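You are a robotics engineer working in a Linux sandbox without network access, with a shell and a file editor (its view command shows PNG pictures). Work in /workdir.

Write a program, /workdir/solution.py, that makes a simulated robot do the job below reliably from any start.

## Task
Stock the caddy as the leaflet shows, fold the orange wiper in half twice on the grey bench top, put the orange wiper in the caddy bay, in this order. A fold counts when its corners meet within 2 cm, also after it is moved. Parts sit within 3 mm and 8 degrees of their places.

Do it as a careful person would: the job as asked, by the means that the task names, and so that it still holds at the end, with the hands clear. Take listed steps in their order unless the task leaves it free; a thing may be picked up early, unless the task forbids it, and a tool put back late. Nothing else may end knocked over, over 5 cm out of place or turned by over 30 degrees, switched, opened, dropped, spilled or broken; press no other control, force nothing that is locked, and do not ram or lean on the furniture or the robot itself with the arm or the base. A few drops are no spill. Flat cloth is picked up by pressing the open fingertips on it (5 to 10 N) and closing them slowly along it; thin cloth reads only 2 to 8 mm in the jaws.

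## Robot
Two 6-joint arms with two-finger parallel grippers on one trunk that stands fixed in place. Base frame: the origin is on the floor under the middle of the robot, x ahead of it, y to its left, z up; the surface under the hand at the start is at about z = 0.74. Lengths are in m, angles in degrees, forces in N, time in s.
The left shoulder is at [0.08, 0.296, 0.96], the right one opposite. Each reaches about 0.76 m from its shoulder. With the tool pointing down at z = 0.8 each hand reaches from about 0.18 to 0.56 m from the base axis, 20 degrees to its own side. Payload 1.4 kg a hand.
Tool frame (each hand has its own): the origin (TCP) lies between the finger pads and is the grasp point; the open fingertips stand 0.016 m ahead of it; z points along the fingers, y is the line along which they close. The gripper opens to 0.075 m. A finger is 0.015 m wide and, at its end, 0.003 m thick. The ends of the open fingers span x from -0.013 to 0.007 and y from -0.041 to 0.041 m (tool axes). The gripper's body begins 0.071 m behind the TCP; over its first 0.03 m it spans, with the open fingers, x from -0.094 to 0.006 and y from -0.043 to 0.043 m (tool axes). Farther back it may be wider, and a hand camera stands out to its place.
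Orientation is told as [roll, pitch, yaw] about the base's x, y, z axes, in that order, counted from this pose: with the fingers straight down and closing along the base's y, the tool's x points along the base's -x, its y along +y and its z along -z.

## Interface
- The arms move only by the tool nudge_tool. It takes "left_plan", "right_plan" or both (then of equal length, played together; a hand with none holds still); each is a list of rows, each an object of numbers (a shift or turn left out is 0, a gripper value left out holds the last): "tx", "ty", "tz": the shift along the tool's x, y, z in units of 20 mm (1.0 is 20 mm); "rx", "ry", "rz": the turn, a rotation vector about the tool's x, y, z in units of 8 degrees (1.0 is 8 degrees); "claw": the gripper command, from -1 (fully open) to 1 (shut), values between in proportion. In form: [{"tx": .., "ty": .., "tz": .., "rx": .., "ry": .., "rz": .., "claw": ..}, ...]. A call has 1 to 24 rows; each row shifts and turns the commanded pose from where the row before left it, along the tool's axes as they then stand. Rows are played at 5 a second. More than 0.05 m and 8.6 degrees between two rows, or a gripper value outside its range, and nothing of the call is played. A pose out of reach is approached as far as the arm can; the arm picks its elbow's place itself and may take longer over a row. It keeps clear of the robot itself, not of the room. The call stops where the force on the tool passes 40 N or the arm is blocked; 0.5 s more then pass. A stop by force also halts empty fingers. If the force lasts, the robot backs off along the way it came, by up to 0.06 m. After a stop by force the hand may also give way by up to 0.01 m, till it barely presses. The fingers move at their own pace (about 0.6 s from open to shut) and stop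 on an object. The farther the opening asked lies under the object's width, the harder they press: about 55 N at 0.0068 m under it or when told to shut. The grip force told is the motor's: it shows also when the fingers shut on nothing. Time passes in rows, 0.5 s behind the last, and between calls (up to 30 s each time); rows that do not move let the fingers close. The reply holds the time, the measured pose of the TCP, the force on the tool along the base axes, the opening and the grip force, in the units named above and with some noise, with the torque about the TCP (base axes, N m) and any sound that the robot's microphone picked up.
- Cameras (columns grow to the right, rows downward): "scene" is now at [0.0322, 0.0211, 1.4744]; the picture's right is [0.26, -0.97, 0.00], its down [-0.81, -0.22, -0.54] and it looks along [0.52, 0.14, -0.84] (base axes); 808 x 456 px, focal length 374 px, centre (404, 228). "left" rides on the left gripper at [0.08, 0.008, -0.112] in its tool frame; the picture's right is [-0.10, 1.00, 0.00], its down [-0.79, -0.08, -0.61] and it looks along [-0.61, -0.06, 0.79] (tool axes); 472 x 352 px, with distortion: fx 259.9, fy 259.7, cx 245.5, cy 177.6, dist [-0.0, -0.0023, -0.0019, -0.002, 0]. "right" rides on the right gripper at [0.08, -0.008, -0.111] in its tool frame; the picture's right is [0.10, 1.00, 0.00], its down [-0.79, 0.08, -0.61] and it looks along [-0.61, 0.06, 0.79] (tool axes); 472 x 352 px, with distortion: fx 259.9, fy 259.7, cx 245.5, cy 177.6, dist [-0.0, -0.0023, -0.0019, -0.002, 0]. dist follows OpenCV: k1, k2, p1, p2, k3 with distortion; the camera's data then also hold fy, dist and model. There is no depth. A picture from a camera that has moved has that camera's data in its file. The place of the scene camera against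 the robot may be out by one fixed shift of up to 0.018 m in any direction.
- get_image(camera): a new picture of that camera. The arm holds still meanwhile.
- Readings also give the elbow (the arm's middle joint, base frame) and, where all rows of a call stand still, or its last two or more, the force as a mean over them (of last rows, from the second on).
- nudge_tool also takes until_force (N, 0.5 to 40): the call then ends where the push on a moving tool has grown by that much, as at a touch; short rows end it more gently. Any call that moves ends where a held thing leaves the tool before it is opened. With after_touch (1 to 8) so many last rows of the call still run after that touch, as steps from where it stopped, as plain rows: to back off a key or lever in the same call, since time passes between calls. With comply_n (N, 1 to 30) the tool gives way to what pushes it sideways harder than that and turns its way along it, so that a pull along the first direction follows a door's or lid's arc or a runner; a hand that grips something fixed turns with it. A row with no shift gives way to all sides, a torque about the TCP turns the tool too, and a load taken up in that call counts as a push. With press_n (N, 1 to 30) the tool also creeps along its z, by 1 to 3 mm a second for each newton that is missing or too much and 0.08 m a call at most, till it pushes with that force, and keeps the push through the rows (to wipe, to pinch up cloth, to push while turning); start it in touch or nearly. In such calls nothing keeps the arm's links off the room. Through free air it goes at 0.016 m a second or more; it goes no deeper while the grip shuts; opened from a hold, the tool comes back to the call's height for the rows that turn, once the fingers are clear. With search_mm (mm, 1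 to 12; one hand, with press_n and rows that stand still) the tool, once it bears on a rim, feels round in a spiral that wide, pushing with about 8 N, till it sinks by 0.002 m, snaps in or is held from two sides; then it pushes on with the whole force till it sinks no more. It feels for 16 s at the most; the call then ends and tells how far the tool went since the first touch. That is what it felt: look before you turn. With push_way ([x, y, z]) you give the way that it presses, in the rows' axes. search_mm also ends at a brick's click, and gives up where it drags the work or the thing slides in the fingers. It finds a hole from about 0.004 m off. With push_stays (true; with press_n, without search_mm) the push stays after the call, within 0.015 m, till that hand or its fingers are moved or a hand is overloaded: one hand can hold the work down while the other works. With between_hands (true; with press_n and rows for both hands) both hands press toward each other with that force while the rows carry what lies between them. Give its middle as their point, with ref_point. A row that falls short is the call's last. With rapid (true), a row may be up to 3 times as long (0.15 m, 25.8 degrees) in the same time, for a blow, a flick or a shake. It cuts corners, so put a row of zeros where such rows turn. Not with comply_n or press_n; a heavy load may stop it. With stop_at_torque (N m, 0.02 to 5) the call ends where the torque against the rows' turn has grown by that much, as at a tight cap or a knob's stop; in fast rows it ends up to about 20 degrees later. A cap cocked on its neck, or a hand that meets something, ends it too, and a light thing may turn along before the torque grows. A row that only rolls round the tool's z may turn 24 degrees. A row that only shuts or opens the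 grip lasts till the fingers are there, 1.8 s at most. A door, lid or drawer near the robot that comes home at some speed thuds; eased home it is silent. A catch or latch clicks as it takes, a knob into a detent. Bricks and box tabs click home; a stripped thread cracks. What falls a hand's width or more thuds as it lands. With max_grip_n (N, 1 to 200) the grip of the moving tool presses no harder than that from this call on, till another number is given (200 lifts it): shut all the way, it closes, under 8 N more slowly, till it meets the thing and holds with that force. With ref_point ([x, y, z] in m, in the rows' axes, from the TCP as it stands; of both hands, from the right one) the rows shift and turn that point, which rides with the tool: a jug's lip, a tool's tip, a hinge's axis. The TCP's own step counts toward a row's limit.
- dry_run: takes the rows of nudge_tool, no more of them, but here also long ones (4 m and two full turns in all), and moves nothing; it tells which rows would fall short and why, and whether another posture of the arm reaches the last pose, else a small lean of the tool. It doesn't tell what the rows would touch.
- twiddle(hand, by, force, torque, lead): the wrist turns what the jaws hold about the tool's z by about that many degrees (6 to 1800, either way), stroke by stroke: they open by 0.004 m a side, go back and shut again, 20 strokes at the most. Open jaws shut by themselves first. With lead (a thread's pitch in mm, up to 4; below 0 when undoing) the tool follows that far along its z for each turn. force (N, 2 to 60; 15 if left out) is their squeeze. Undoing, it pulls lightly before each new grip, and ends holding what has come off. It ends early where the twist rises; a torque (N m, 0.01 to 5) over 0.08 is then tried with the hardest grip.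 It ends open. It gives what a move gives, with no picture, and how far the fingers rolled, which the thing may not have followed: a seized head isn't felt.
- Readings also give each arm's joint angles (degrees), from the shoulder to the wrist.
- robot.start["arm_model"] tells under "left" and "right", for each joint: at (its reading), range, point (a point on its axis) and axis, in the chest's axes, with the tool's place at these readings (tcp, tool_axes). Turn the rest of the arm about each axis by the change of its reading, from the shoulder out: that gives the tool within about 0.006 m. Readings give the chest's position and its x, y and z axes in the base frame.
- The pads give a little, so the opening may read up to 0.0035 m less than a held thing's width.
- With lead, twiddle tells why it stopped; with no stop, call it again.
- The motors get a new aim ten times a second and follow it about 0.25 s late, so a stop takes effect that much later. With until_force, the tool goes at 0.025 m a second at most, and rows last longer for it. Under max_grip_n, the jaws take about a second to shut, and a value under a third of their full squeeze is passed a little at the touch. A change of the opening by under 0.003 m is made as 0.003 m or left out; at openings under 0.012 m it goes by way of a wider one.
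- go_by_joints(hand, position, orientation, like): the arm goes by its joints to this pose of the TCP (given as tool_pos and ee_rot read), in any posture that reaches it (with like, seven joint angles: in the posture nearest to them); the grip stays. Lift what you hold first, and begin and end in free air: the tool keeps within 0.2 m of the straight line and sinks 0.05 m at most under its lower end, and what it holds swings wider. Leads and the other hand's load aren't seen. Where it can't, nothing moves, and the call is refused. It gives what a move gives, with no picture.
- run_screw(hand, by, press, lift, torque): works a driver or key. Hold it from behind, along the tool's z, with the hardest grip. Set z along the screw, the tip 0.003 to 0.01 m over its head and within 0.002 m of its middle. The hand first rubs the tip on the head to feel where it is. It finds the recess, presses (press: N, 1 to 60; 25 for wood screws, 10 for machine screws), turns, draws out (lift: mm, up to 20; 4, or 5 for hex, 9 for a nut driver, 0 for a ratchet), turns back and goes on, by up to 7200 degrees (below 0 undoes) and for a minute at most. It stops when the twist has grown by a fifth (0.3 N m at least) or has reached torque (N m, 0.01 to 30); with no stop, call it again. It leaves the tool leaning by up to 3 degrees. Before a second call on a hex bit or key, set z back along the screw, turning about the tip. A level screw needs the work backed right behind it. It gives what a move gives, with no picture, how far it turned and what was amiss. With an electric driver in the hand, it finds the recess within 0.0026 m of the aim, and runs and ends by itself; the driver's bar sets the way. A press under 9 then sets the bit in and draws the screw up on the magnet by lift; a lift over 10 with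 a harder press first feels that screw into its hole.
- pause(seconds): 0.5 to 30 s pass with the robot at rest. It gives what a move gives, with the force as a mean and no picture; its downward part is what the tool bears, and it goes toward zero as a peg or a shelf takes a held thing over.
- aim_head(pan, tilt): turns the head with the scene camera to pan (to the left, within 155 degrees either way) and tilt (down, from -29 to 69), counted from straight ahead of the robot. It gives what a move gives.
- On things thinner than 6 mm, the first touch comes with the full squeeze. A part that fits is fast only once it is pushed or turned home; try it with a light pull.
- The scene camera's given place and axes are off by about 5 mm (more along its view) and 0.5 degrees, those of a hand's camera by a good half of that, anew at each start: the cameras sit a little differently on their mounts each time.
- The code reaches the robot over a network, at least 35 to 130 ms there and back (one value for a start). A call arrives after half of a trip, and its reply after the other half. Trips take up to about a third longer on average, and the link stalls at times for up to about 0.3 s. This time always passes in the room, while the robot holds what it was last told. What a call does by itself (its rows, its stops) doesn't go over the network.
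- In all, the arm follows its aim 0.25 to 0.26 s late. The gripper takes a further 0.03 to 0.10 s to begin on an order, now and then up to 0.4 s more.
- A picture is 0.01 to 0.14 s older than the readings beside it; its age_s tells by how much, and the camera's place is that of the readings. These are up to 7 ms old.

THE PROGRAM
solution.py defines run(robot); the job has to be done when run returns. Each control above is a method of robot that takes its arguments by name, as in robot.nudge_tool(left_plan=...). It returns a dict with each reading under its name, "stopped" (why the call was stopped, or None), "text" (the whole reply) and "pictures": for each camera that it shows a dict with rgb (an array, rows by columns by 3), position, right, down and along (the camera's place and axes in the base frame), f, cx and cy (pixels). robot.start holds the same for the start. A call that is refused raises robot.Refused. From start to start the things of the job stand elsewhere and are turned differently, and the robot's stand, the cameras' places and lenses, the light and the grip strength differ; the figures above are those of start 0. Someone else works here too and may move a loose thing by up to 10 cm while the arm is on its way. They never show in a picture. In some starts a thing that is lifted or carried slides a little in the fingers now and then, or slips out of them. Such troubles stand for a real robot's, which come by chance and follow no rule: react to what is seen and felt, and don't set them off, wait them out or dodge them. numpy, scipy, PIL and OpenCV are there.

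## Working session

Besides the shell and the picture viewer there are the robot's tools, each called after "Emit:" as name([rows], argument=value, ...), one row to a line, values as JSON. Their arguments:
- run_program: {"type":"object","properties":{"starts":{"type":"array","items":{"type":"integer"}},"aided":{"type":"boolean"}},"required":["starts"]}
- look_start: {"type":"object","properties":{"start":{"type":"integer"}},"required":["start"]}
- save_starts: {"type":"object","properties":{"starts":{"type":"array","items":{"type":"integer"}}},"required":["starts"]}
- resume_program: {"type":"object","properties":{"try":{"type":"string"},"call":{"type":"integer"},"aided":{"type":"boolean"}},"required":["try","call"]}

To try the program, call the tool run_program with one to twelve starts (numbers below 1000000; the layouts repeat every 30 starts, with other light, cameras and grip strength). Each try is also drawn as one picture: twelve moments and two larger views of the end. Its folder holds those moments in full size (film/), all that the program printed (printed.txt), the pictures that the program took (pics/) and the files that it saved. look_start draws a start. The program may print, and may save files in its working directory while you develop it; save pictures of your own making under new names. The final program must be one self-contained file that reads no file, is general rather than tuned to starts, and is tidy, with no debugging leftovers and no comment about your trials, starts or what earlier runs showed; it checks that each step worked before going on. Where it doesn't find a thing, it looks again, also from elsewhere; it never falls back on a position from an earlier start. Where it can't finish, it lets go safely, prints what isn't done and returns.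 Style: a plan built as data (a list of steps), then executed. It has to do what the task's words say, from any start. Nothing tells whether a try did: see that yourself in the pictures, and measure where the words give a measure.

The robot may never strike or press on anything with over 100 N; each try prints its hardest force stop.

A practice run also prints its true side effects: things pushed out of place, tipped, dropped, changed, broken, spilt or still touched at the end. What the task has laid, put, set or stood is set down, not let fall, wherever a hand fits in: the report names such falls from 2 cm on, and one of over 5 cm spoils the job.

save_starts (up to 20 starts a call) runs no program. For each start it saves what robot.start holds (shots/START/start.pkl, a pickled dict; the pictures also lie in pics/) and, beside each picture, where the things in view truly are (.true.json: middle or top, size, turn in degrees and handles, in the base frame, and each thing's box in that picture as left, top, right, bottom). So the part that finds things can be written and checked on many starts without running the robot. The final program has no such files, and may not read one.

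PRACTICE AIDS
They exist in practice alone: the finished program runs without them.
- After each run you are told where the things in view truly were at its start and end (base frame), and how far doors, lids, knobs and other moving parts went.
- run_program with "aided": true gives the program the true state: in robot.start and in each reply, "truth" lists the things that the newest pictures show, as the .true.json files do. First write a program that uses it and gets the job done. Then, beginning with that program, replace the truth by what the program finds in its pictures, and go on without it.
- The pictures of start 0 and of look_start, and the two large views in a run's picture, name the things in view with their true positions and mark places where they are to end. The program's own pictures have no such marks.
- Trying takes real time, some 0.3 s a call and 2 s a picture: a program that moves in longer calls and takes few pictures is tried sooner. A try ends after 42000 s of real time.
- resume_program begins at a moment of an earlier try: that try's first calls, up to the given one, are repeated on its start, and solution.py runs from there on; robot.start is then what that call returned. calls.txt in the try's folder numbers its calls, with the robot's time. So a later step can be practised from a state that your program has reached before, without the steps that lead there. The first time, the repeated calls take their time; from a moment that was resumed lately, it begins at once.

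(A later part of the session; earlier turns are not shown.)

```bash
cd /workdir/dev; cat dbg.py; cat RR.sh L.sh
```

```text
# ---- dev only
import pickle as _pk, time as _time, os as _os
np.set_printoptions(precision=4, suppress=True, linewidth=200)
class _D: n=0; t0=_time.time(); truth={}; calls=0; time=0; on=True; last=None; tag=''
def dbg(*a):
    if _D.on: print(f'[{_time.time()-_D.t0:.0f}s c{_D.calls} t{_D.time}]',*a,file=open('log.txt','a'))
    else: print(*a)
def dbg_move(rig,hand,reply,options):
    arm=rig.arms[hand]
    print(f'c{_D.calls} t{reply["time"]}',hand,'at',arm.point,'off',np.round((arm.read[:3,3]-pose_at(hand,arm.aim)[:3,3])*1e3,1),np.round(arm.angles-arm.aim,2),'F',arm.force,'open',arm.opening,options,reply['stopped'],
          [l for l in reply['text'].split('\n') if not l.startswith(('left_','right_','time:','chest','head pan')) and 'joints allow' not in l],file=open('moves.txt','a'))
def dbg_view(rig,camera,view):
    view.n=_D.n; d=dict(vars(view)); d['rgb']=np.clip(np.round(view.rgb),0,255).astype(np.uint8)
    view.n=_D.n
    _pk.dump(dict(view=d,cam=camera,truth=_D.truth,calls=_D.calls),open(f'v{_D.n:03d}_{camera}.pkl','wb')); _D.n+=1
def dbg_save(name,**k):
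    if _D.on: _pk.dump(k,open(f's{_D.n:03d}_{name}.pkl','wb'))
def dbg_img(name,im):
    if _D.on: cv2.imwrite(f'i{_D.n:03d}_{name}.png',np.clip(im,0,255).astype(np.uint8)[...,::-1])
class Rec:
    def __init__(s,r):
        s._r=r; s.start=r.start; s.Refused=r.Refused; s._t(r.start)
    def _t(s,rep):
        _D.last=rep; _D.time=rep.get('time',_D.time)
        _D.truth={**_D.truth,**{t['name']:t for t in rep.get('truth') or []}}
    def __getattr__(s,n):
        def f(**k):
            rep=getattr(s._r,n)(**k); _D.calls+=1; s._t(rep); return rep
        return f
def load_view(f):
    d=_pk.load(open(f,'rb')); v=View.__new__(View); v.arms_in_view=[]; vars(v).update(d['view']); v.rgb=v.rgb.astype(np.float32); v.truth=d['truth']; v.cam=d['cam']; v.calls=d['calls']; v.n=f[-14:]
    if int(f.split('/')[-2].split('_')[0])<=136 and v.tool is not None: v.pose=shifted(v.pose,-0.001*UP); v.tool=shifted(v.tool,-0.001*UP)
    return v
def start_sig(robot):
    p=robot.start['pictures']; return tuple(np.round(np.r_[p['scene']['position'],robot.start['head pan, tilt']],3).tolist())
def dev_setup(robot,park=True):
    rig=Rig(robot); sig=start_sig(robot) if 'left' in robot.start.get('pictures',{}) else None
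    if park:
        rig.swing({h:park_pose(h) for h in SIDE}); rig.take(robot.aim_head(pan=0,tilt=57))
    if sig in _CAL or (sig is None and _USE):
        c=_CAL[sig or _USE]
        for h,a in rig.arms.items(): a.errors,a.camera_error=map(np.array,c['arms'][h])
        rig.scene_error=np.array(c['scene']); caddy=np.array(c['caddy'])
    else:
        view=rig.look('scene'); seen=find_caddy(view)
        caddy=calibrate(rig,find_room(view,rig.arms))
        rig.scene_error=fit_scene_camera(view,caddy,seen)
    dbg_save('cal',sig=sig,caddy=caddy,arms={h:(a.errors,a.camera_error) for h,a in rig.arms.items()},scene=rig.scene_error)
    _D.caddy=caddy
    return rig,caddy
def mine(points): return np.array(points)
def W(tag=''):
    if 'orange wiper' not in _D.truth: return
    w=_D.truth['orange wiper']; c=mine(w['own_corners']); dbg('wiper',tag,np.round(c,3).tolist(),w['lies_open'],w['top_z'],'sides',np.round(np.linalg.norm(c-np.roll(c,1,0),axis=1),3)); return c
def dev_room(caddy,arms=None):
    cx,cy=caddy[:2,3]
    lx,ly=_D.truth['leaflet']['centre'][:2] if 'leaflet' in _D.truth else (cx+0.35,cy-0.08)
    return Room(arms or {h:Arm(h) for h in SIDE},caddy,cx-0.19,cy+0.385,pose_of([lx,ly,BENCH_Z])@turn_about_z(_D.truth['leaflet']['yaw']+90 if 'leaflet' in _D.truth else 0)@small_motion([-0.097,0,0,0,np.radians(LEAFLET_LEAN),0]),{**{k:Part(k,at_height(carry(caddy,k.socket),BAY_Z)) for k in KINDS},**{k.name:Part(k,at_height(_D.truth[k.name]['centre'],BENCH_Z)) for k in KINDS if k.name in _D.truth}})
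def FE(tag):
    c=W(tag)
    if c is None: return
    d=lambda i,j:np.linalg.norm(c[i]-c[j]); dbg(tag,'fold1 err',np.round(min([d(0,1),d(2,3)],[d(0,3),d(1,2)],key=max),4),'all',round(max(d(i,j) for i in range(4) for j in range(i)),4))
def survey(rig,tag):
    o=Outline(rig.look('scene')); dbg('#',tag,round(o.area,4)); dbg('tips',[(np.round(c.point[:2],3).tolist(),round(c.angle),c.lengths.tolist(),round(float(c.blunt),3)) for c in o.corners]); FE('# '+tag); return o
def SE(tag):
    c=W(tag)
    if c is None: return
    pairs=min([(0,1),(3,2)],[(0,3),(1,2)],key=lambda ps:max(np.linalg.norm(c[i]-c[j]) for i,j in ps))
    u=unit(at_height(c[list(pairs[0])].mean(0)-c[list(pairs[1])].mean(0),0)); u*=np.sign(u[0]); w=np.cross(u,UP)
    dbg('strip errors (along, out)',[(np.round(c[i,:2],3).tolist(),np.round(1e3*np.array([(c[i]-c[j])@u,(c[i]-c[j])@w,c[i,2]-c[j,2]])).tolist()) for i,j in pairs])

def true_of(room,kind):
    t=_D.truth.get(kind.name); c=_D.truth.get('care caddy')
    if not t or not c: return None
    M=getattr(_D,'M',None)
    if M is None: M=_D.M=_D.caddy@np.linalg.inv(caddy_pose(*c['centre'][:2],c['yaw']+90))
    return carry(M,t['centre']),t['tilt']
def dbg_part(tag,view,room,part,*a):
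    t=true_of(room,part.kind)
    dbg(tag,getattr(view,'n',''),part.kind.name,np.round(a,2),*(() if t is None else ('err',np.round(1e3*(part.middle-t[0]),1),'tilt',round(part.tilt,1),t[1])))

def dbg_sink(tag,rig,room,seat):
    a=rig.arms['left']; p=room.held.moved(a.pose); t=true_of(room,seat.kind); fw=unit(np.cross(UP,a.pose[:3,1]))*-1; R=np.array([fw,np.cross(UP,fw),UP])
    dbg(tag,seat.kind.name[:6],'est',np.round(1e3*R@(p.foot-seat.foot),1),*(() if t is None else ('true',np.round(1e3*R@(t[0]-seat.kind.seat(_D.caddy).middle),1),'tilt',t[1])),'F',np.round(R@a.force,1),'lean',round(np.degrees(np.arccos(-a.pose[2,2]))))
#!/bin/bash
# RR.sh N : outcome digest of the last N runs
cd /workdir/runs; for R in $(ls | tail -$1 | head -${2:-99}); do echo -n "$R: "; python3 - $R <<'PY'
import re,sys
out=[];err=''
for l in open(sys.argv[1]+'/log.txt'):
    m=re.match(r'\[\d+s c(\d+) t([\d.]+)\] (.*)',l)
    if not m: continue
    c,t,x=m.groups()
    e=re.match(r'# (\w+) fold1 err \[([\d. e-]+)\] all ([\d.]+)',x)
    if e: err={'fold1':'/'.join(str(round(1e3*float(v))) for v in e[2].split()),'fold2':str(round(1e3*float(e[3]))),'turn':'/'.join(str(round(1e3*float(v))) for v in e[2].split()),'stow':str(round(1e3*float(e[3])))}.get(e[1],'')
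    if x.startswith('TROUBLE'): out.append('!'+' '.join(x.split()[2:])[-22:].replace(' ','_'))
    if x.startswith('RESULT'):
        _,n,ok=x.split(); out.append(n+(f'({err})' if err else '')+('+' if ok=='True' else '-')+(f'c{c}' if ok=='True' else ''))
print(' '.join(out),'t',t)
PY
done
#!/bin/bash
# L.sh N regex : log lines of the last N runs
cd /workdir/runs; for R in $(ls | tail -$(( $1 > 12 ? 1 : $1 ))); do echo == $R; grep -E "TROUB|Error|RESULT|$2" $R/log.txt | sed -E 's/np.float64//g; s/array//g; s/^\[[0-9]*s (c[0-9]*) t[0-9.]*\]/\1/; s/sides.*//; s/ +/ /g' | uniq | cut -c1-${C:-190} | head -${H:-60}; tail -3 $R/printed.txt 2>/dev/null | grep -E "Error|line"; done; date
```

```bash
cd /workdir/dev; cat q9.py mock.py rooms.py; cat q8.py
```

```text
from mock import *
from rooms import *
import time
quiet(('direct','detour'))
lib.sight_part=lambda v,r,p,w=0:replace(p,sure=True); lib.sight_held=lambda v,h:h; lib.sight_seat=lambda v,r,search=0:r.held.kind.seat(r.caddy)
for n in (6,25,24):
    t=truth(n); room=room_of(n); room.parts={k:Part(k,at_height(t[k.name]['centre'],BENCH_Z)) for k in KINDS if k.name in t}
    rig=MockRig(); t0=time.time()
    def sj(rig,o,**k): rig.arms['left'].opening=o or W0
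    lib.set_jaws=sj; pu=getattr(lib,'_pu',lib.pick_up); lib._pu=pu
    def pk(rig,room,part,way):
        global W0; W0=width_held(way.held); pu(rig,room,part,way)
    lib.pick_up=pk; quiet(())
    class V: eye=property(lambda s:carry(rig.arms['left'].pose,CAMERA_PLACE))
    rig.look=lambda c:V()
    inspect_parts(rig,room); print('inspect rows',len(rig.log),round(time.time()-t0,1))
    for k in list(room.parts):
        try: stock(k,rig,room)
        except Trouble as e: print(k.name,e); room.held=None
    print(n,len(rig.log),'rows',round(time.time()-t0,1),'s cpu')
from lib import *
import lib
class MockRig(Rig):
    def __init__(s):
        s.arms={h:Arm(h) for h in SIDE}; s.log=[]
        for h,a in s.arms.items(): a.force=np.zeros(3); a.opening=0.003; s.put(h,park_pose(h))
    def put(s,h,g): a=s.arms[h]; a.angles=a.aim=joints_at(h,g); a.read=pose_at(h,a.aim)
    def play(s,ways,*a,**k):
        for goals in zip(*ways.values()):
            for h,g in zip(ways,goals): s.put(h,g)
            s.log.append({h:a.read for h,a in s.arms.items()})
    def look(s,c): pass
def desc(p):
    z=p[:3,2]; return f"tip{np.round(tip_of(p),2)} hd{heading_of(-p[:3,0]):.0f} tilt{np.degrees(np.arccos(-z[2])):.0f}>{heading_of(z):.0f}"
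def report(rig,room,every=3):
    worst=[9,9,9]
    for i,l in enumerate(rig.log):
        b={h:balls_at(h,p,0.01) for h,p in l.items()}; sp=[solve_arm(h,p[:3,3],p[:3,:3])[1] for h,p in l.items()]; cl=[room.clearance(b[h]) for h in l]; g=balls_apart(*b.values()); worst=np.minimum(worst,[min(sp),min(cl),g])
        if (every and (i%every==0 or i==len(rig.log)-1)) or (i%2==0 and (min(sp)<0.005 or min(cl)<0.004 or g<0.014)): print(i,'|'.join(desc(p)+f" sp{s:.3f} cl{c:.3f}" for p,s,c in zip(l.values(),sp,cl)),f"gap{g:.3f}")
    print('rows',len(rig.log),'worst spare,clear,gap',worst); rig.log=[]
lib.W=lambda *a:None
class FakeOutline:
    def __init__(s,x0,x1,y0,y1):
        P=np.array([[x0,y0,WIPER_Z],[x1,y0,WIPER_Z],[x1,y1,WIPER_Z],[x0,y1,WIPER_Z]]); s.points=P; s.middle=P.mean(0)
        s.corners=[Corner(P[i],unit(np.array([P[(i+1)%4]-P[i],P[i-1]-P[i]])),np.array([.3,.3]),0) for i in range(4)]
    farthest=Outline.farthest
class Echo:
    def __init__(s,v): pass
    def corner_near(s,p): return Corner(p,None,None,0)
def quiet(keep=('chosen',)):
    lib.dbg=lambda *a:print(*a) if a[0] in keep or (a[0]=='track' and a[-1]>100) else None
from lib import *
import lib,json,glob
def truth(n):
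    t={}
    for f in glob.glob(f'../shots/{n}/pics/000_*.true.json'): t.update({x['name']:x for x in json.load(open(f))['things']})
    return t
CX={25:(.348,.055),22:(.398,.055),**dict.fromkeys((1,19,26),(.398,.105)),**dict.fromkeys((2,9,14,15,16,28),(.448,.055)),**dict.fromkeys((4,11,12,13,21),(.448,.105)),0:(.448,.155),20:(.448,.155),5:(.448,.205),7:(.448,.205),**dict.fromkeys((10,17,23,24,27),(.498,.055)),**dict.fromkeys((3,8,18),(.498,.105)),6:(.498,.155),29:(.498,.155)}
def room_of(n,stocked=True,cal=25):
    t=truth(n); lib._D.truth={k:v for k,v in t.items() if k=='leaflet' or not stocked}
    if 'leaflet' not in t: lib._D.truth['leaflet']=dict(centre=[CX[n][0]+0.295,CX[n][1]-0.1],yaw=-90)
    room=dev_room(pose_of([*CX[n],0]))
    c=[c for c in lib._CAL.values() if c['start']==cal][0]
    for h,a in room.arms.items(): a.errors=np.array(c['arms'][h][0])
    return room
from rooms import *
import sys,time
L=[]; lib.dbg=lambda *a:L.append(a)
def desc(w,p):
    z=w.pose(p)[:3,2]; return f"{np.degrees(np.arccos(-z[2])):.0f}"
for n in map(int,sys.argv[1:]) if sys.argv[1:] else range(30):
    t=truth(n); room=room_of(n); room.parts={k:Part(k,at_height(t[k.name]['centre'],BENCH_Z)) for k in KINDS if k.name in t}; out=[]; t0=time.time()
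    for k in list(room.parts):
        for leg in range(3):
            w,place,cost=plan_leg(room,k)
            if w is None or np.isinf(cost): out.append(k.name[:4]+':FAIL'); room.parts[k]=k.seat(room.caddy); break
            out.append(f"{'' if place.seated else '>'}{desc(w,room.parts[k])}/{w.cost:.0f}/{cost:.0f}"); room.parts[k]=place
            if place.seated: break
    print(n,' '.join(out),round(time.time()-t0))
```

```bash
cd /workdir/dev; cat src/25_things.py src/35_parts.py
```

```text
# ---------------------------------------------------------------- the caddy and its parts

CADDY_HALF = np.array([0.15, 0.10])
BAY_Z, DECK_Z, RIM_Z = BENCH_Z + 0.004, BENCH_Z + 0.023, BENCH_Z + 0.024
BAY_MIDDLE, BAY_HALF = np.array([-0.05, 0.0, 0.0]), 0.096

# How the parts' paints look beside a bench top of (128, 128, 128).
PAINTS = {
    "orange": (160, 94, 36), "blue": (50, 77, 132), "yellow": (175, 138, 33), "white": (200, 190, 181),
    "pink": (145, 90, 106), "brown": (106, 72, 47), "green": (24, 78, 38), "black": (44, 44, 44),
    "red": (118, 25, 21), "purple": (80, 52, 107), "gold": (140, 110, 46), "beige": (155, 143, 122),
    "lens": (143, 160, 164),
}


@dataclass(frozen=True)
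class Kind:
    """A part as the leaflet shows it: the step it goes in at, its socket and its shape.

    The shape lists height, radius (both in mm) and the paint of the band that ends there,
    from the foot up; the body's straight side is its first band after the foot's taper.
    """

    name: str
    step: int
    row: int
    column: int
    ring: float
    shape: tuple
    label: tuple = (0, 0)

    @property
    def socket(self):
        """The socket's mouth in the caddy's frame."""
        return np.array([(0.121, 0.072)[self.row], 0.037 * (2 - self.column), DECK_Z])

    @cached_property
    def heights(self):
        return np.array([band[0] for band in self.shape]) / 1000

    @cached_property
    def radii(self):
        return np.array([band[1] for band in self.shape]) / 1000

    @property
    def paint(self):
        return self.shape[2][2]

    @property
    def radius(self):
        return self.radii[2]

    @property
    def length(self):
        return self.heights[-1]

    @property
    def shoulder(self):
        return self.heights[self.radii >= self.radius].max()

    def seat(self, caddy):
        return Part(self, at_height(carry(caddy, self.socket), BAY_Z), seated=True)

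    def radius_at(self, heights):
        return np.interp(heights, self.heights, self.radii)


def body(paint, radius, height):
    return (0, radius - 1.5, None), (1.5, radius, paint), (height, radius, paint)


def brush(handle, bristles):
    return body(handle, 10, 49) + ((55, 7, handle), (62, 6.8, None), (80, 8.5, bristles), (82, 6.5, bristles),
                                   (82, 0, bristles))


def gauge(paint):
    return body(paint, 8, 45) + ((48, 5, paint), (48, 2.8, paint), (65, 2.8, None), (65, 0, None))


KINDS = [
    Kind("oil bottle", 2, 0, 0, 0.0168, body("orange", 15, 54) + (
        (62, 8.3, "orange"), (69, 8.3, "red"), (73, 2.8, "red"), (88, 1.2, "red"), (88, 0, "red")), (22, 43)),
    Kind("spirit bottle", 2, 0, 1, 0.0158, body("blue", 14, 56) + (
        (63, 8, "blue"), (75, 8, "white"), (75, 0, "white")), (22, 43)),
    Kind("grease pot", 2, 0, 2, 0.0158, body("yellow", 14, 40) + (
        (40, 14.5, "yellow"), (49, 14.5, "yellow"), (49, 0, "yellow")), (19, 37)),
    Kind("polish bottle", 3, 0, 3, 0.0147, body("white", 13, 51) + (
        (57, 8, "white"), (69, 8, "black"), (69, 0, "black")), (22, 42)),
    Kind("swab tube", 3, 0, 4, 0.0127, body("pink", 11, 71) + (
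        (71, 11.5, "pink"), (80, 11.5, "white"), (80, 0, "white")), (28, 50)),
    Kind("brass brush", 4, 1, 0, 0.0117, brush("brown", "gold")),
    Kind("go gauge", 4, 1, 1, 0.0097, gauge("green")),
    Kind("loupe", 4, 1, 2, 0.0137, body("black", 12, 40) + ((42, 11, "black"), (42, 0, "lens"))),
    Kind("no-go gauge", 5, 1, 3, 0.0097, gauge("red")),
    Kind("bristle brush", 5, 1, 4, 0.0118, brush("purple", "beige")),
]


@dataclass
class Part:
    """Where a part is: the middle of its foot and the unit vector toward its top; sure if seen from close by."""

    kind: Kind
    foot: np.ndarray
    axis: np.ndarray = field(default_factory=UP.copy)
    seated: bool = False
    sure: bool = False

    @property
    def middle(self):
        return self.foot + self.axis * self.kind.length / 2

    @property
    def tilt(self):
        return np.degrees(np.arccos(np.clip(self.axis[2], -1, 1)))

    def moved(self, motion):
        return replace(self, foot=carry(motion, self.foot), axis=motion[:3, :3] @ self.axis)

    def frame(self, across=(0.5, 0.5, 0.7)):
        """A pose at the foot with z toward the top and y toward across; one for each row of across."""
        x = unit(np.cross(across, self.axis))
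        frame = np.tile(pose_of(self.foot), x.shape[:-1] + (1, 1))
        frame[..., :3, :3] = np.stack(np.broadcast_arrays(x, np.cross(self.axis, x), self.axis), -1)
        return frame

    def apart(self, other):
        """The most that a point of the part's axis lies from the same point of another place."""
        return max(np.linalg.norm(self.foot - other.foot + height * (self.axis - other.axis)) for height in (0, self.kind.length))

    def distance(self, points):
        """How far points lie outside the part."""
        offsets = points - self.foot
        along = offsets @ self.axis
        aside = np.sqrt(np.maximum((offsets**2).sum(-1) - along**2, 0))
        kind = self.kind
        stages = (kind.radii.max(), min(kind.shoulder + 0.004, kind.length)), (kind.radii[3:].max(), kind.length)
        gaps = [(aside - radius, np.maximum(along - top, -along)) for radius, top in stages]
        return np.min([np.minimum(np.maximum(a, b), 0) + np.hypot(np.maximum(a, 0), np.maximum(b, 0))
                       for a, b in gaps], 0)


def caddy_pose(x, y, heading):
    """The caddy's frame: on the floor under its middle, x toward the deck."""
    return pose_of([x, y, 0], Rotation.from_euler("z", heading, degrees=True).as_matrix())


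# ---------------------------------------------------------------- finding parts


def brightness(rgb):
    return np.log(np.asarray(rgb, np.float32) + 20).mean(-1, keepdims=True)


class PaintMaps:
    """For each paint, how much each pixel of a view looks like it: 1 at best, 0 like the bench."""

    def __init__(self, view):
        self.view, self.maps = view, {}
        rgb = view.smooth * np.float32(128 / bench_colour(view))
        shrink = 4 if view.tool is None else 12
        light = brightness(rgb)
        plain = (np.linalg.norm(tint(rgb), axis=-1) < 0.15) & (np.abs(light[..., 0] - np.log(148)) < 0.55)
        small = cv2.resize(np.where(plain, light[..., 0], np.float32(np.log(148))), None, fx=1 / shrink,
                           fy=1 / shrink, interpolation=cv2.INTER_AREA)
        around = cv2.resize(ndimage.median_filter(small, 9), rgb.shape[1::-1])
        self.features = np.concatenate([tint(rgb), light - around[..., None]], -1)

    def __getitem__(self, paint):
        if paint not in self.maps:
            hue = tint(PAINTS[paint])
            scale = np.float32([1, 1, 1, 0.3 if np.linalg.norm(hue) > 0.12 else 0.8])
            want = np.r_[hue, brightness(PAINTS[paint]) - np.log(148)].astype(np.float32) * scale
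            seen = self.features * scale
            share = seen @ want / (want @ want)
            stray = ((seen**2).sum(-1) - share**2 * (want @ want)) / (want @ want + 0.1)
            short = np.maximum(1 - share, 0) if paint in ("white", "black") else 1 - share
            self.maps[paint] = np.clip(1 - short**2 - 8 * stray, -0.3, 1).astype(np.float32)
        return self.maps[paint]


paints_of = lru_cache(1)(PaintMaps)


def across_view(feet, axes, eye, height):
    """At parts' axes: the directions toward the eye and to the side, and how steeply it looks down."""
    sight = unit(eye - feet - axes * height)
    steep = (sight * axes).sum(-1, keepdims=True)
    toward = unit(sight - steep * axes)
    return toward, np.cross(axes, toward), steep[..., 0]


def match_part(maps, kind, feet, axis, hidden):
    """How well the kind's paints fit a view with its foot at each of these places: about 1 at best."""
    view = maps.view
    toward, side, steep = across_view(feet, axis, view.eye, kind.length / 2)

    def values(paint, spots):
        height, radius, angle = np.array(spots).T[..., None]
        points = feet[:, None] + axis * height + radius * (np.cos(angle) * toward[:, None] + np.sin(angle) * side[:, None])
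        seen = ~hidden(points)
        return view.sample(view.project(points), maps[paint]) * seen, seen

    total, area = np.zeros((2, len(feet)))
    for (low, inner, _), (high, outer, paint) in zip(kind.shape, kind.shape[1:]):
        count = 1 + int((high - low) / 9)
        spots = [((low + s * (high - low)) / 1000, (inner + s * (outer - inner)) / 1000, angle)
                 for s in (np.arange(count) + 0.5) / count if not kind.label[0] < low + s * (high - low) < kind.label[1]
                 for angle in ((-0.6, 0, 0.6) if outer else (0, 1.6, 3.1, 4.7))]
        if paint and spots:
            facing = (inner + outer) * (high - low) * np.sqrt(1 - steep**2) + np.pi / 2 * (inner**2 - outer**2) * steep
            facing = np.maximum(facing, 0) * (1 if paint == kind.paint else 2)
            fits, seen = values(paint, spots)
            total += facing * fits.mean(1)
            area += facing * (0.25 + 0.75 * seen.mean(1))
    blur = 2.5 * np.linalg.norm(view.eye - feet.mean(0)) / view.focal[0]
    beside = [(share * kind.heights[2], kind.radius + 0.002 + blur, angle)
              for share in (0.3, 0.6, 0.9) for angle in (-np.pi / 2, np.pi / 2)]
    return total / np.maximum(area, 1e-6) - 0.8 * np.maximum(values(kind.paint, beside)[0], 0).mean(1)


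def best_match(maps, part, shifts, axes, hidden, pivot=0.0):
    """The best fitting of a part's places after shifts, with other axes about a height; and its score."""
    pivots = part.foot + pivot * part.axis + shifts
    scores = np.array([match_part(maps, part.kind, pivots - pivot * axis, axis, hidden) for axis in axes])
    turn, shift = np.unravel_index(scores.argmax(), scores.shape)
    return replace(part, foot=pivots[shift] - pivot * axes[turn], axis=axes[turn]), scores.max()


def part_outline(part, view):
    """Points on a part's outline in a view, and the outward normals in the picture."""
    kind = part.kind
    toward, side, _ = across_view(part.foot, part.axis, view.eye, kind.length / 2)
    heights = np.concatenate([np.arange(low + 0.001, high - 0.0005, 0.002) for low, high, change in
                              zip(kind.heights, kind.heights[1:], np.diff(kind.radii)) if abs(change) < 0.002])
    heights, signs = np.tile(heights, 2)[:, None], np.repeat([-1, 1], len(heights))[:, None]
    radii = kind.radius_at(heights)
    outward = unit(signs * side + toward * radii / np.linalg.norm(np.cross(view.eye - part.foot, part.axis)))
    points = part.foot + heights * part.axis + radii * outward
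    pixels, normals = image_normals(view, points, part.axis)
    normals *= np.sign(((view.project(points + 1e-3 * outward) - pixels) * normals).sum(1, keepdims=True))
    up = unit(view.project(part.middle) - view.project(part.foot))
    turns = np.radians(np.linspace(-60, 60, 13))[:, None]
    for rims, sign in ((slice(0, 2), -1), (slice(-3, -1), 1)):
        rim = rings_of(part, 72)[rims].reshape(-1, 3)
        ways = sign * (np.cos(turns) * up + np.sin(turns) * [up[1], -up[0]])
        points, normals = np.r_[points, rim[(view.project(rim) @ ways.T).argmax(0)]], np.r_[normals, ways]
    return points, normals


def rings_of(part, count):
    """Points round each of the part's rims."""
    around = level(np.arange(count) * 360 / count)
    return carry(part.frame(), part.kind.heights[:, None, None] * UP + part.kind.radii[:, None, None] * around)


def edge_marks(view, pixels, normals, reach):
    """The sharpest change of colour along each normal, and whether there is one."""
    steps = np.arange(-reach, reach + 0.1, 0.5)
    inner, outer = (view.sample(pixels[:, None] + (steps + aside)[:, None] * normals[:, None], view.smooth)
                    for aside in (-0.8, 0.8))
    change = inner - outer
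    change -= 0.5 * change.mean(-1, keepdims=True)
    offsets, strength, found = peaks(np.linalg.norm(change, axis=-1), steps)
    return pixels + offsets[:, None] * normals, found & (strength > 4)


def fit_part(view, part, hidden, prior):
    """Fit a part's outline to a view; returns the part and the share of its free outline that was seen.

    prior(part) gives the misses, in standard deviations, of what else is known.
    """
    for reach in (4, 3, 2, 1.5):
        frame, (points, normals) = part.frame(), part_outline(part, view)
        seen, found = edge_marks(view, view.project(points), normals, reach)
        free = ~hidden(points)
        points, seen, normals = (each[found & free] for each in (carry(np.linalg.inv(frame), points), seen, normals))

        def placed(five):
            pose = frame @ small_motion(np.r_[five[:3] / 1000, np.radians(five[3:]), 0])
            return replace(part, foot=pose[:3, 3], axis=pose[:3, 2]), ((view.project(carry(pose, points)) - seen) * normals).sum(1)

        def misses(five):
            moved, edges = placed(five)
            return np.r_[np.sign(edges) * reach / 3 * np.sqrt(np.log1p((edges * 3 / reach) ** 2)), prior(moved)]

        part, edges = placed(least_squares(misses, np.zeros(5), max_nfev=10).x)
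    return part, (np.abs(edges) < 1.0).sum() / max(free.sum(), 40)


def cover(view, parts=(), grow=2, arms=True):
    """A test for points that lie outside a view, or in it where the robot or these parts show."""
    mask = np.zeros(view.rgb.shape[:2], np.uint8)
    solids = [np.r_[low, high] for rings in (rings_of(part, 18) for part in parts) for low, high in zip(rings, rings[1:])]
    if view.tool is not None:
        solids += [carry(view.tool, [(x, side * (view.opening / 2 + out), z) for z, far_x, thick in FINGER_SHAPE
                                     for x in (0.007, far_x) for out in (0, thick)]) for side in (-1, 1)]
        solids.append(carry(view.tool, list(product((-0.094, 0.008), (-0.06, 0.06), (-0.062, -0.1)))))
    else:
        solids.append(np.array(list(product(*zip(np.maximum(TRUNK[0], (0, -1, 0)), np.add(TRUNK[1], 0.005))))))
    for middles, radii in view.arms_in_view if arms else ():
        solids += list(middles[:, None] + (1.3 * radii[:, None, None] + 0.005) * level(np.arange(0, 360, 30)) @ view.pose[:3, :3].T)
    for solid in solids:
        if ((solid - view.eye) @ view.pose[:3, 2] > 0.01).all():
            cv2.fillConvexPoly(mask, cv2.convexHull(np.round(view.project(solid)).astype(np.int32)), 1)
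    mask = cv2.dilate(mask, np.ones((2 * grow + 1,) * 2, np.uint8))

    def hidden(points):
        pixels = view.project(points)
        return (view.sample(pixels, mask) > 0) | ~view.inside(pixels)

    return hidden
```

```bash
cd /workdir/dev; cat > mix.py <<'EOF'
def parts_loop(rig,room,until,kinds=KINDS,fresh=True):
    if fresh: survey_room(rig,room)
    dbg('SURVEY',[k.name for k in KINDS if k not in room.parts or not room.parts[k].sure])
    for k in kinds:
        for attempt in range(4):
            if is_seated(k,room) or _D.time>until: break
            try:
                stock(k,rig,room); dbg('STOCKED',k.name,is_seated(k,room))
            except Trouble as e:
                dbg('TROUBLE',k.name,e)
                try: regain_parts(rig,room)
                except Trouble as e: dbg('TROUBLE again',e)
        if room.held: break
    dbg('PARTS',sum(is_seated(k,room) for k in KINDS))
def layout_of(robot):
    return _CAL.get(start_sig(robot),{}).get('start')
def run(robot):
    global END_GAP,VARIANT
    n=layout_of(robot); rig,caddy=dev_setup(robot); parts,until=ARGS
    if n in parts or n is None:
        VARIANT=parts.get(n,0)
        room=find_room(rig.look('scene'),rig.arms); room.caddy=caddy; parts_loop(rig,room,until)
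    else:
        END_GAP=0.02 if n in (25,22,0,1) else 0.04
        cloth_loop(rig,dev_room(caddy,rig.arms),0,until)
EOF
cat > q9.py <<'EOF'
from mock import *
from rooms import *
import time
lib.sight_part=lambda v,r,p,w,l:replace(p,sure=True); lib.sight_held=lambda v,h,knocked=False:h; lib.sight_seat=lambda v,r,search=0:r.held.kind.seat(r.caddy); lib.shows=lambda *a:True
for n in (6,25):
    t=truth(n); room=room_of(n,cal=n); room.parts={k:Part(k,at_height(t[k.name]['centre'],BENCH_Z)) for k in KINDS if k.name in t}
    rig=MockRig(); t0=time.time()
    for h in SIDE: rig.arms[h].errors=room.arms[h].errors
    room.arms=rig.arms
    def sj(rig,o,**k): rig.arms['left'].opening=o or W0
    lib.set_jaws=sj; pu=getattr(lib,'_pu',lib.pick_up); lib._pu=pu
    def pk(rig,room,part,way):
        global W0; W0=width_held(way.held); pu(rig,room,part,way)
    lib.pick_up=pk; quiet(()); lib.dbg_sink=lambda *a:None
    class V: eye=property(lambda s:carry(rig.arms['left'].pose,CAMERA_PLACE))
    rig.look=lambda c:V()
    inspect_parts(rig,room); print('inspect rows',len(rig.log),round(time.time()-t0,1))
    for k in list(room.parts):
        try: stock(k,rig,room)
        except Trouble as e: print(k.name,e); room.held=None
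    print(n,len(rig.log),'rows',round(time.time()-t0,1),'s cpu')
EOF
./B.sh mix.py '({25:0,6:1,1:0,2:1,5:0,15:1},560)' 25; python3 q9.py; cat src/64_spreading.py | head -5
```

```text
inspect rows 14 0.3
6 679 rows 9.9 s cpu
inspect rows 20 0.1
25 714 rows 11.6 s cpu
# ---------------------------------------------------------------- spreading the wiper out

SIDE_GAP = 0.04
TIP_DEPTH = 0.019
DIAGONAL = WIPER_SIDE * np.sqrt(2)
```

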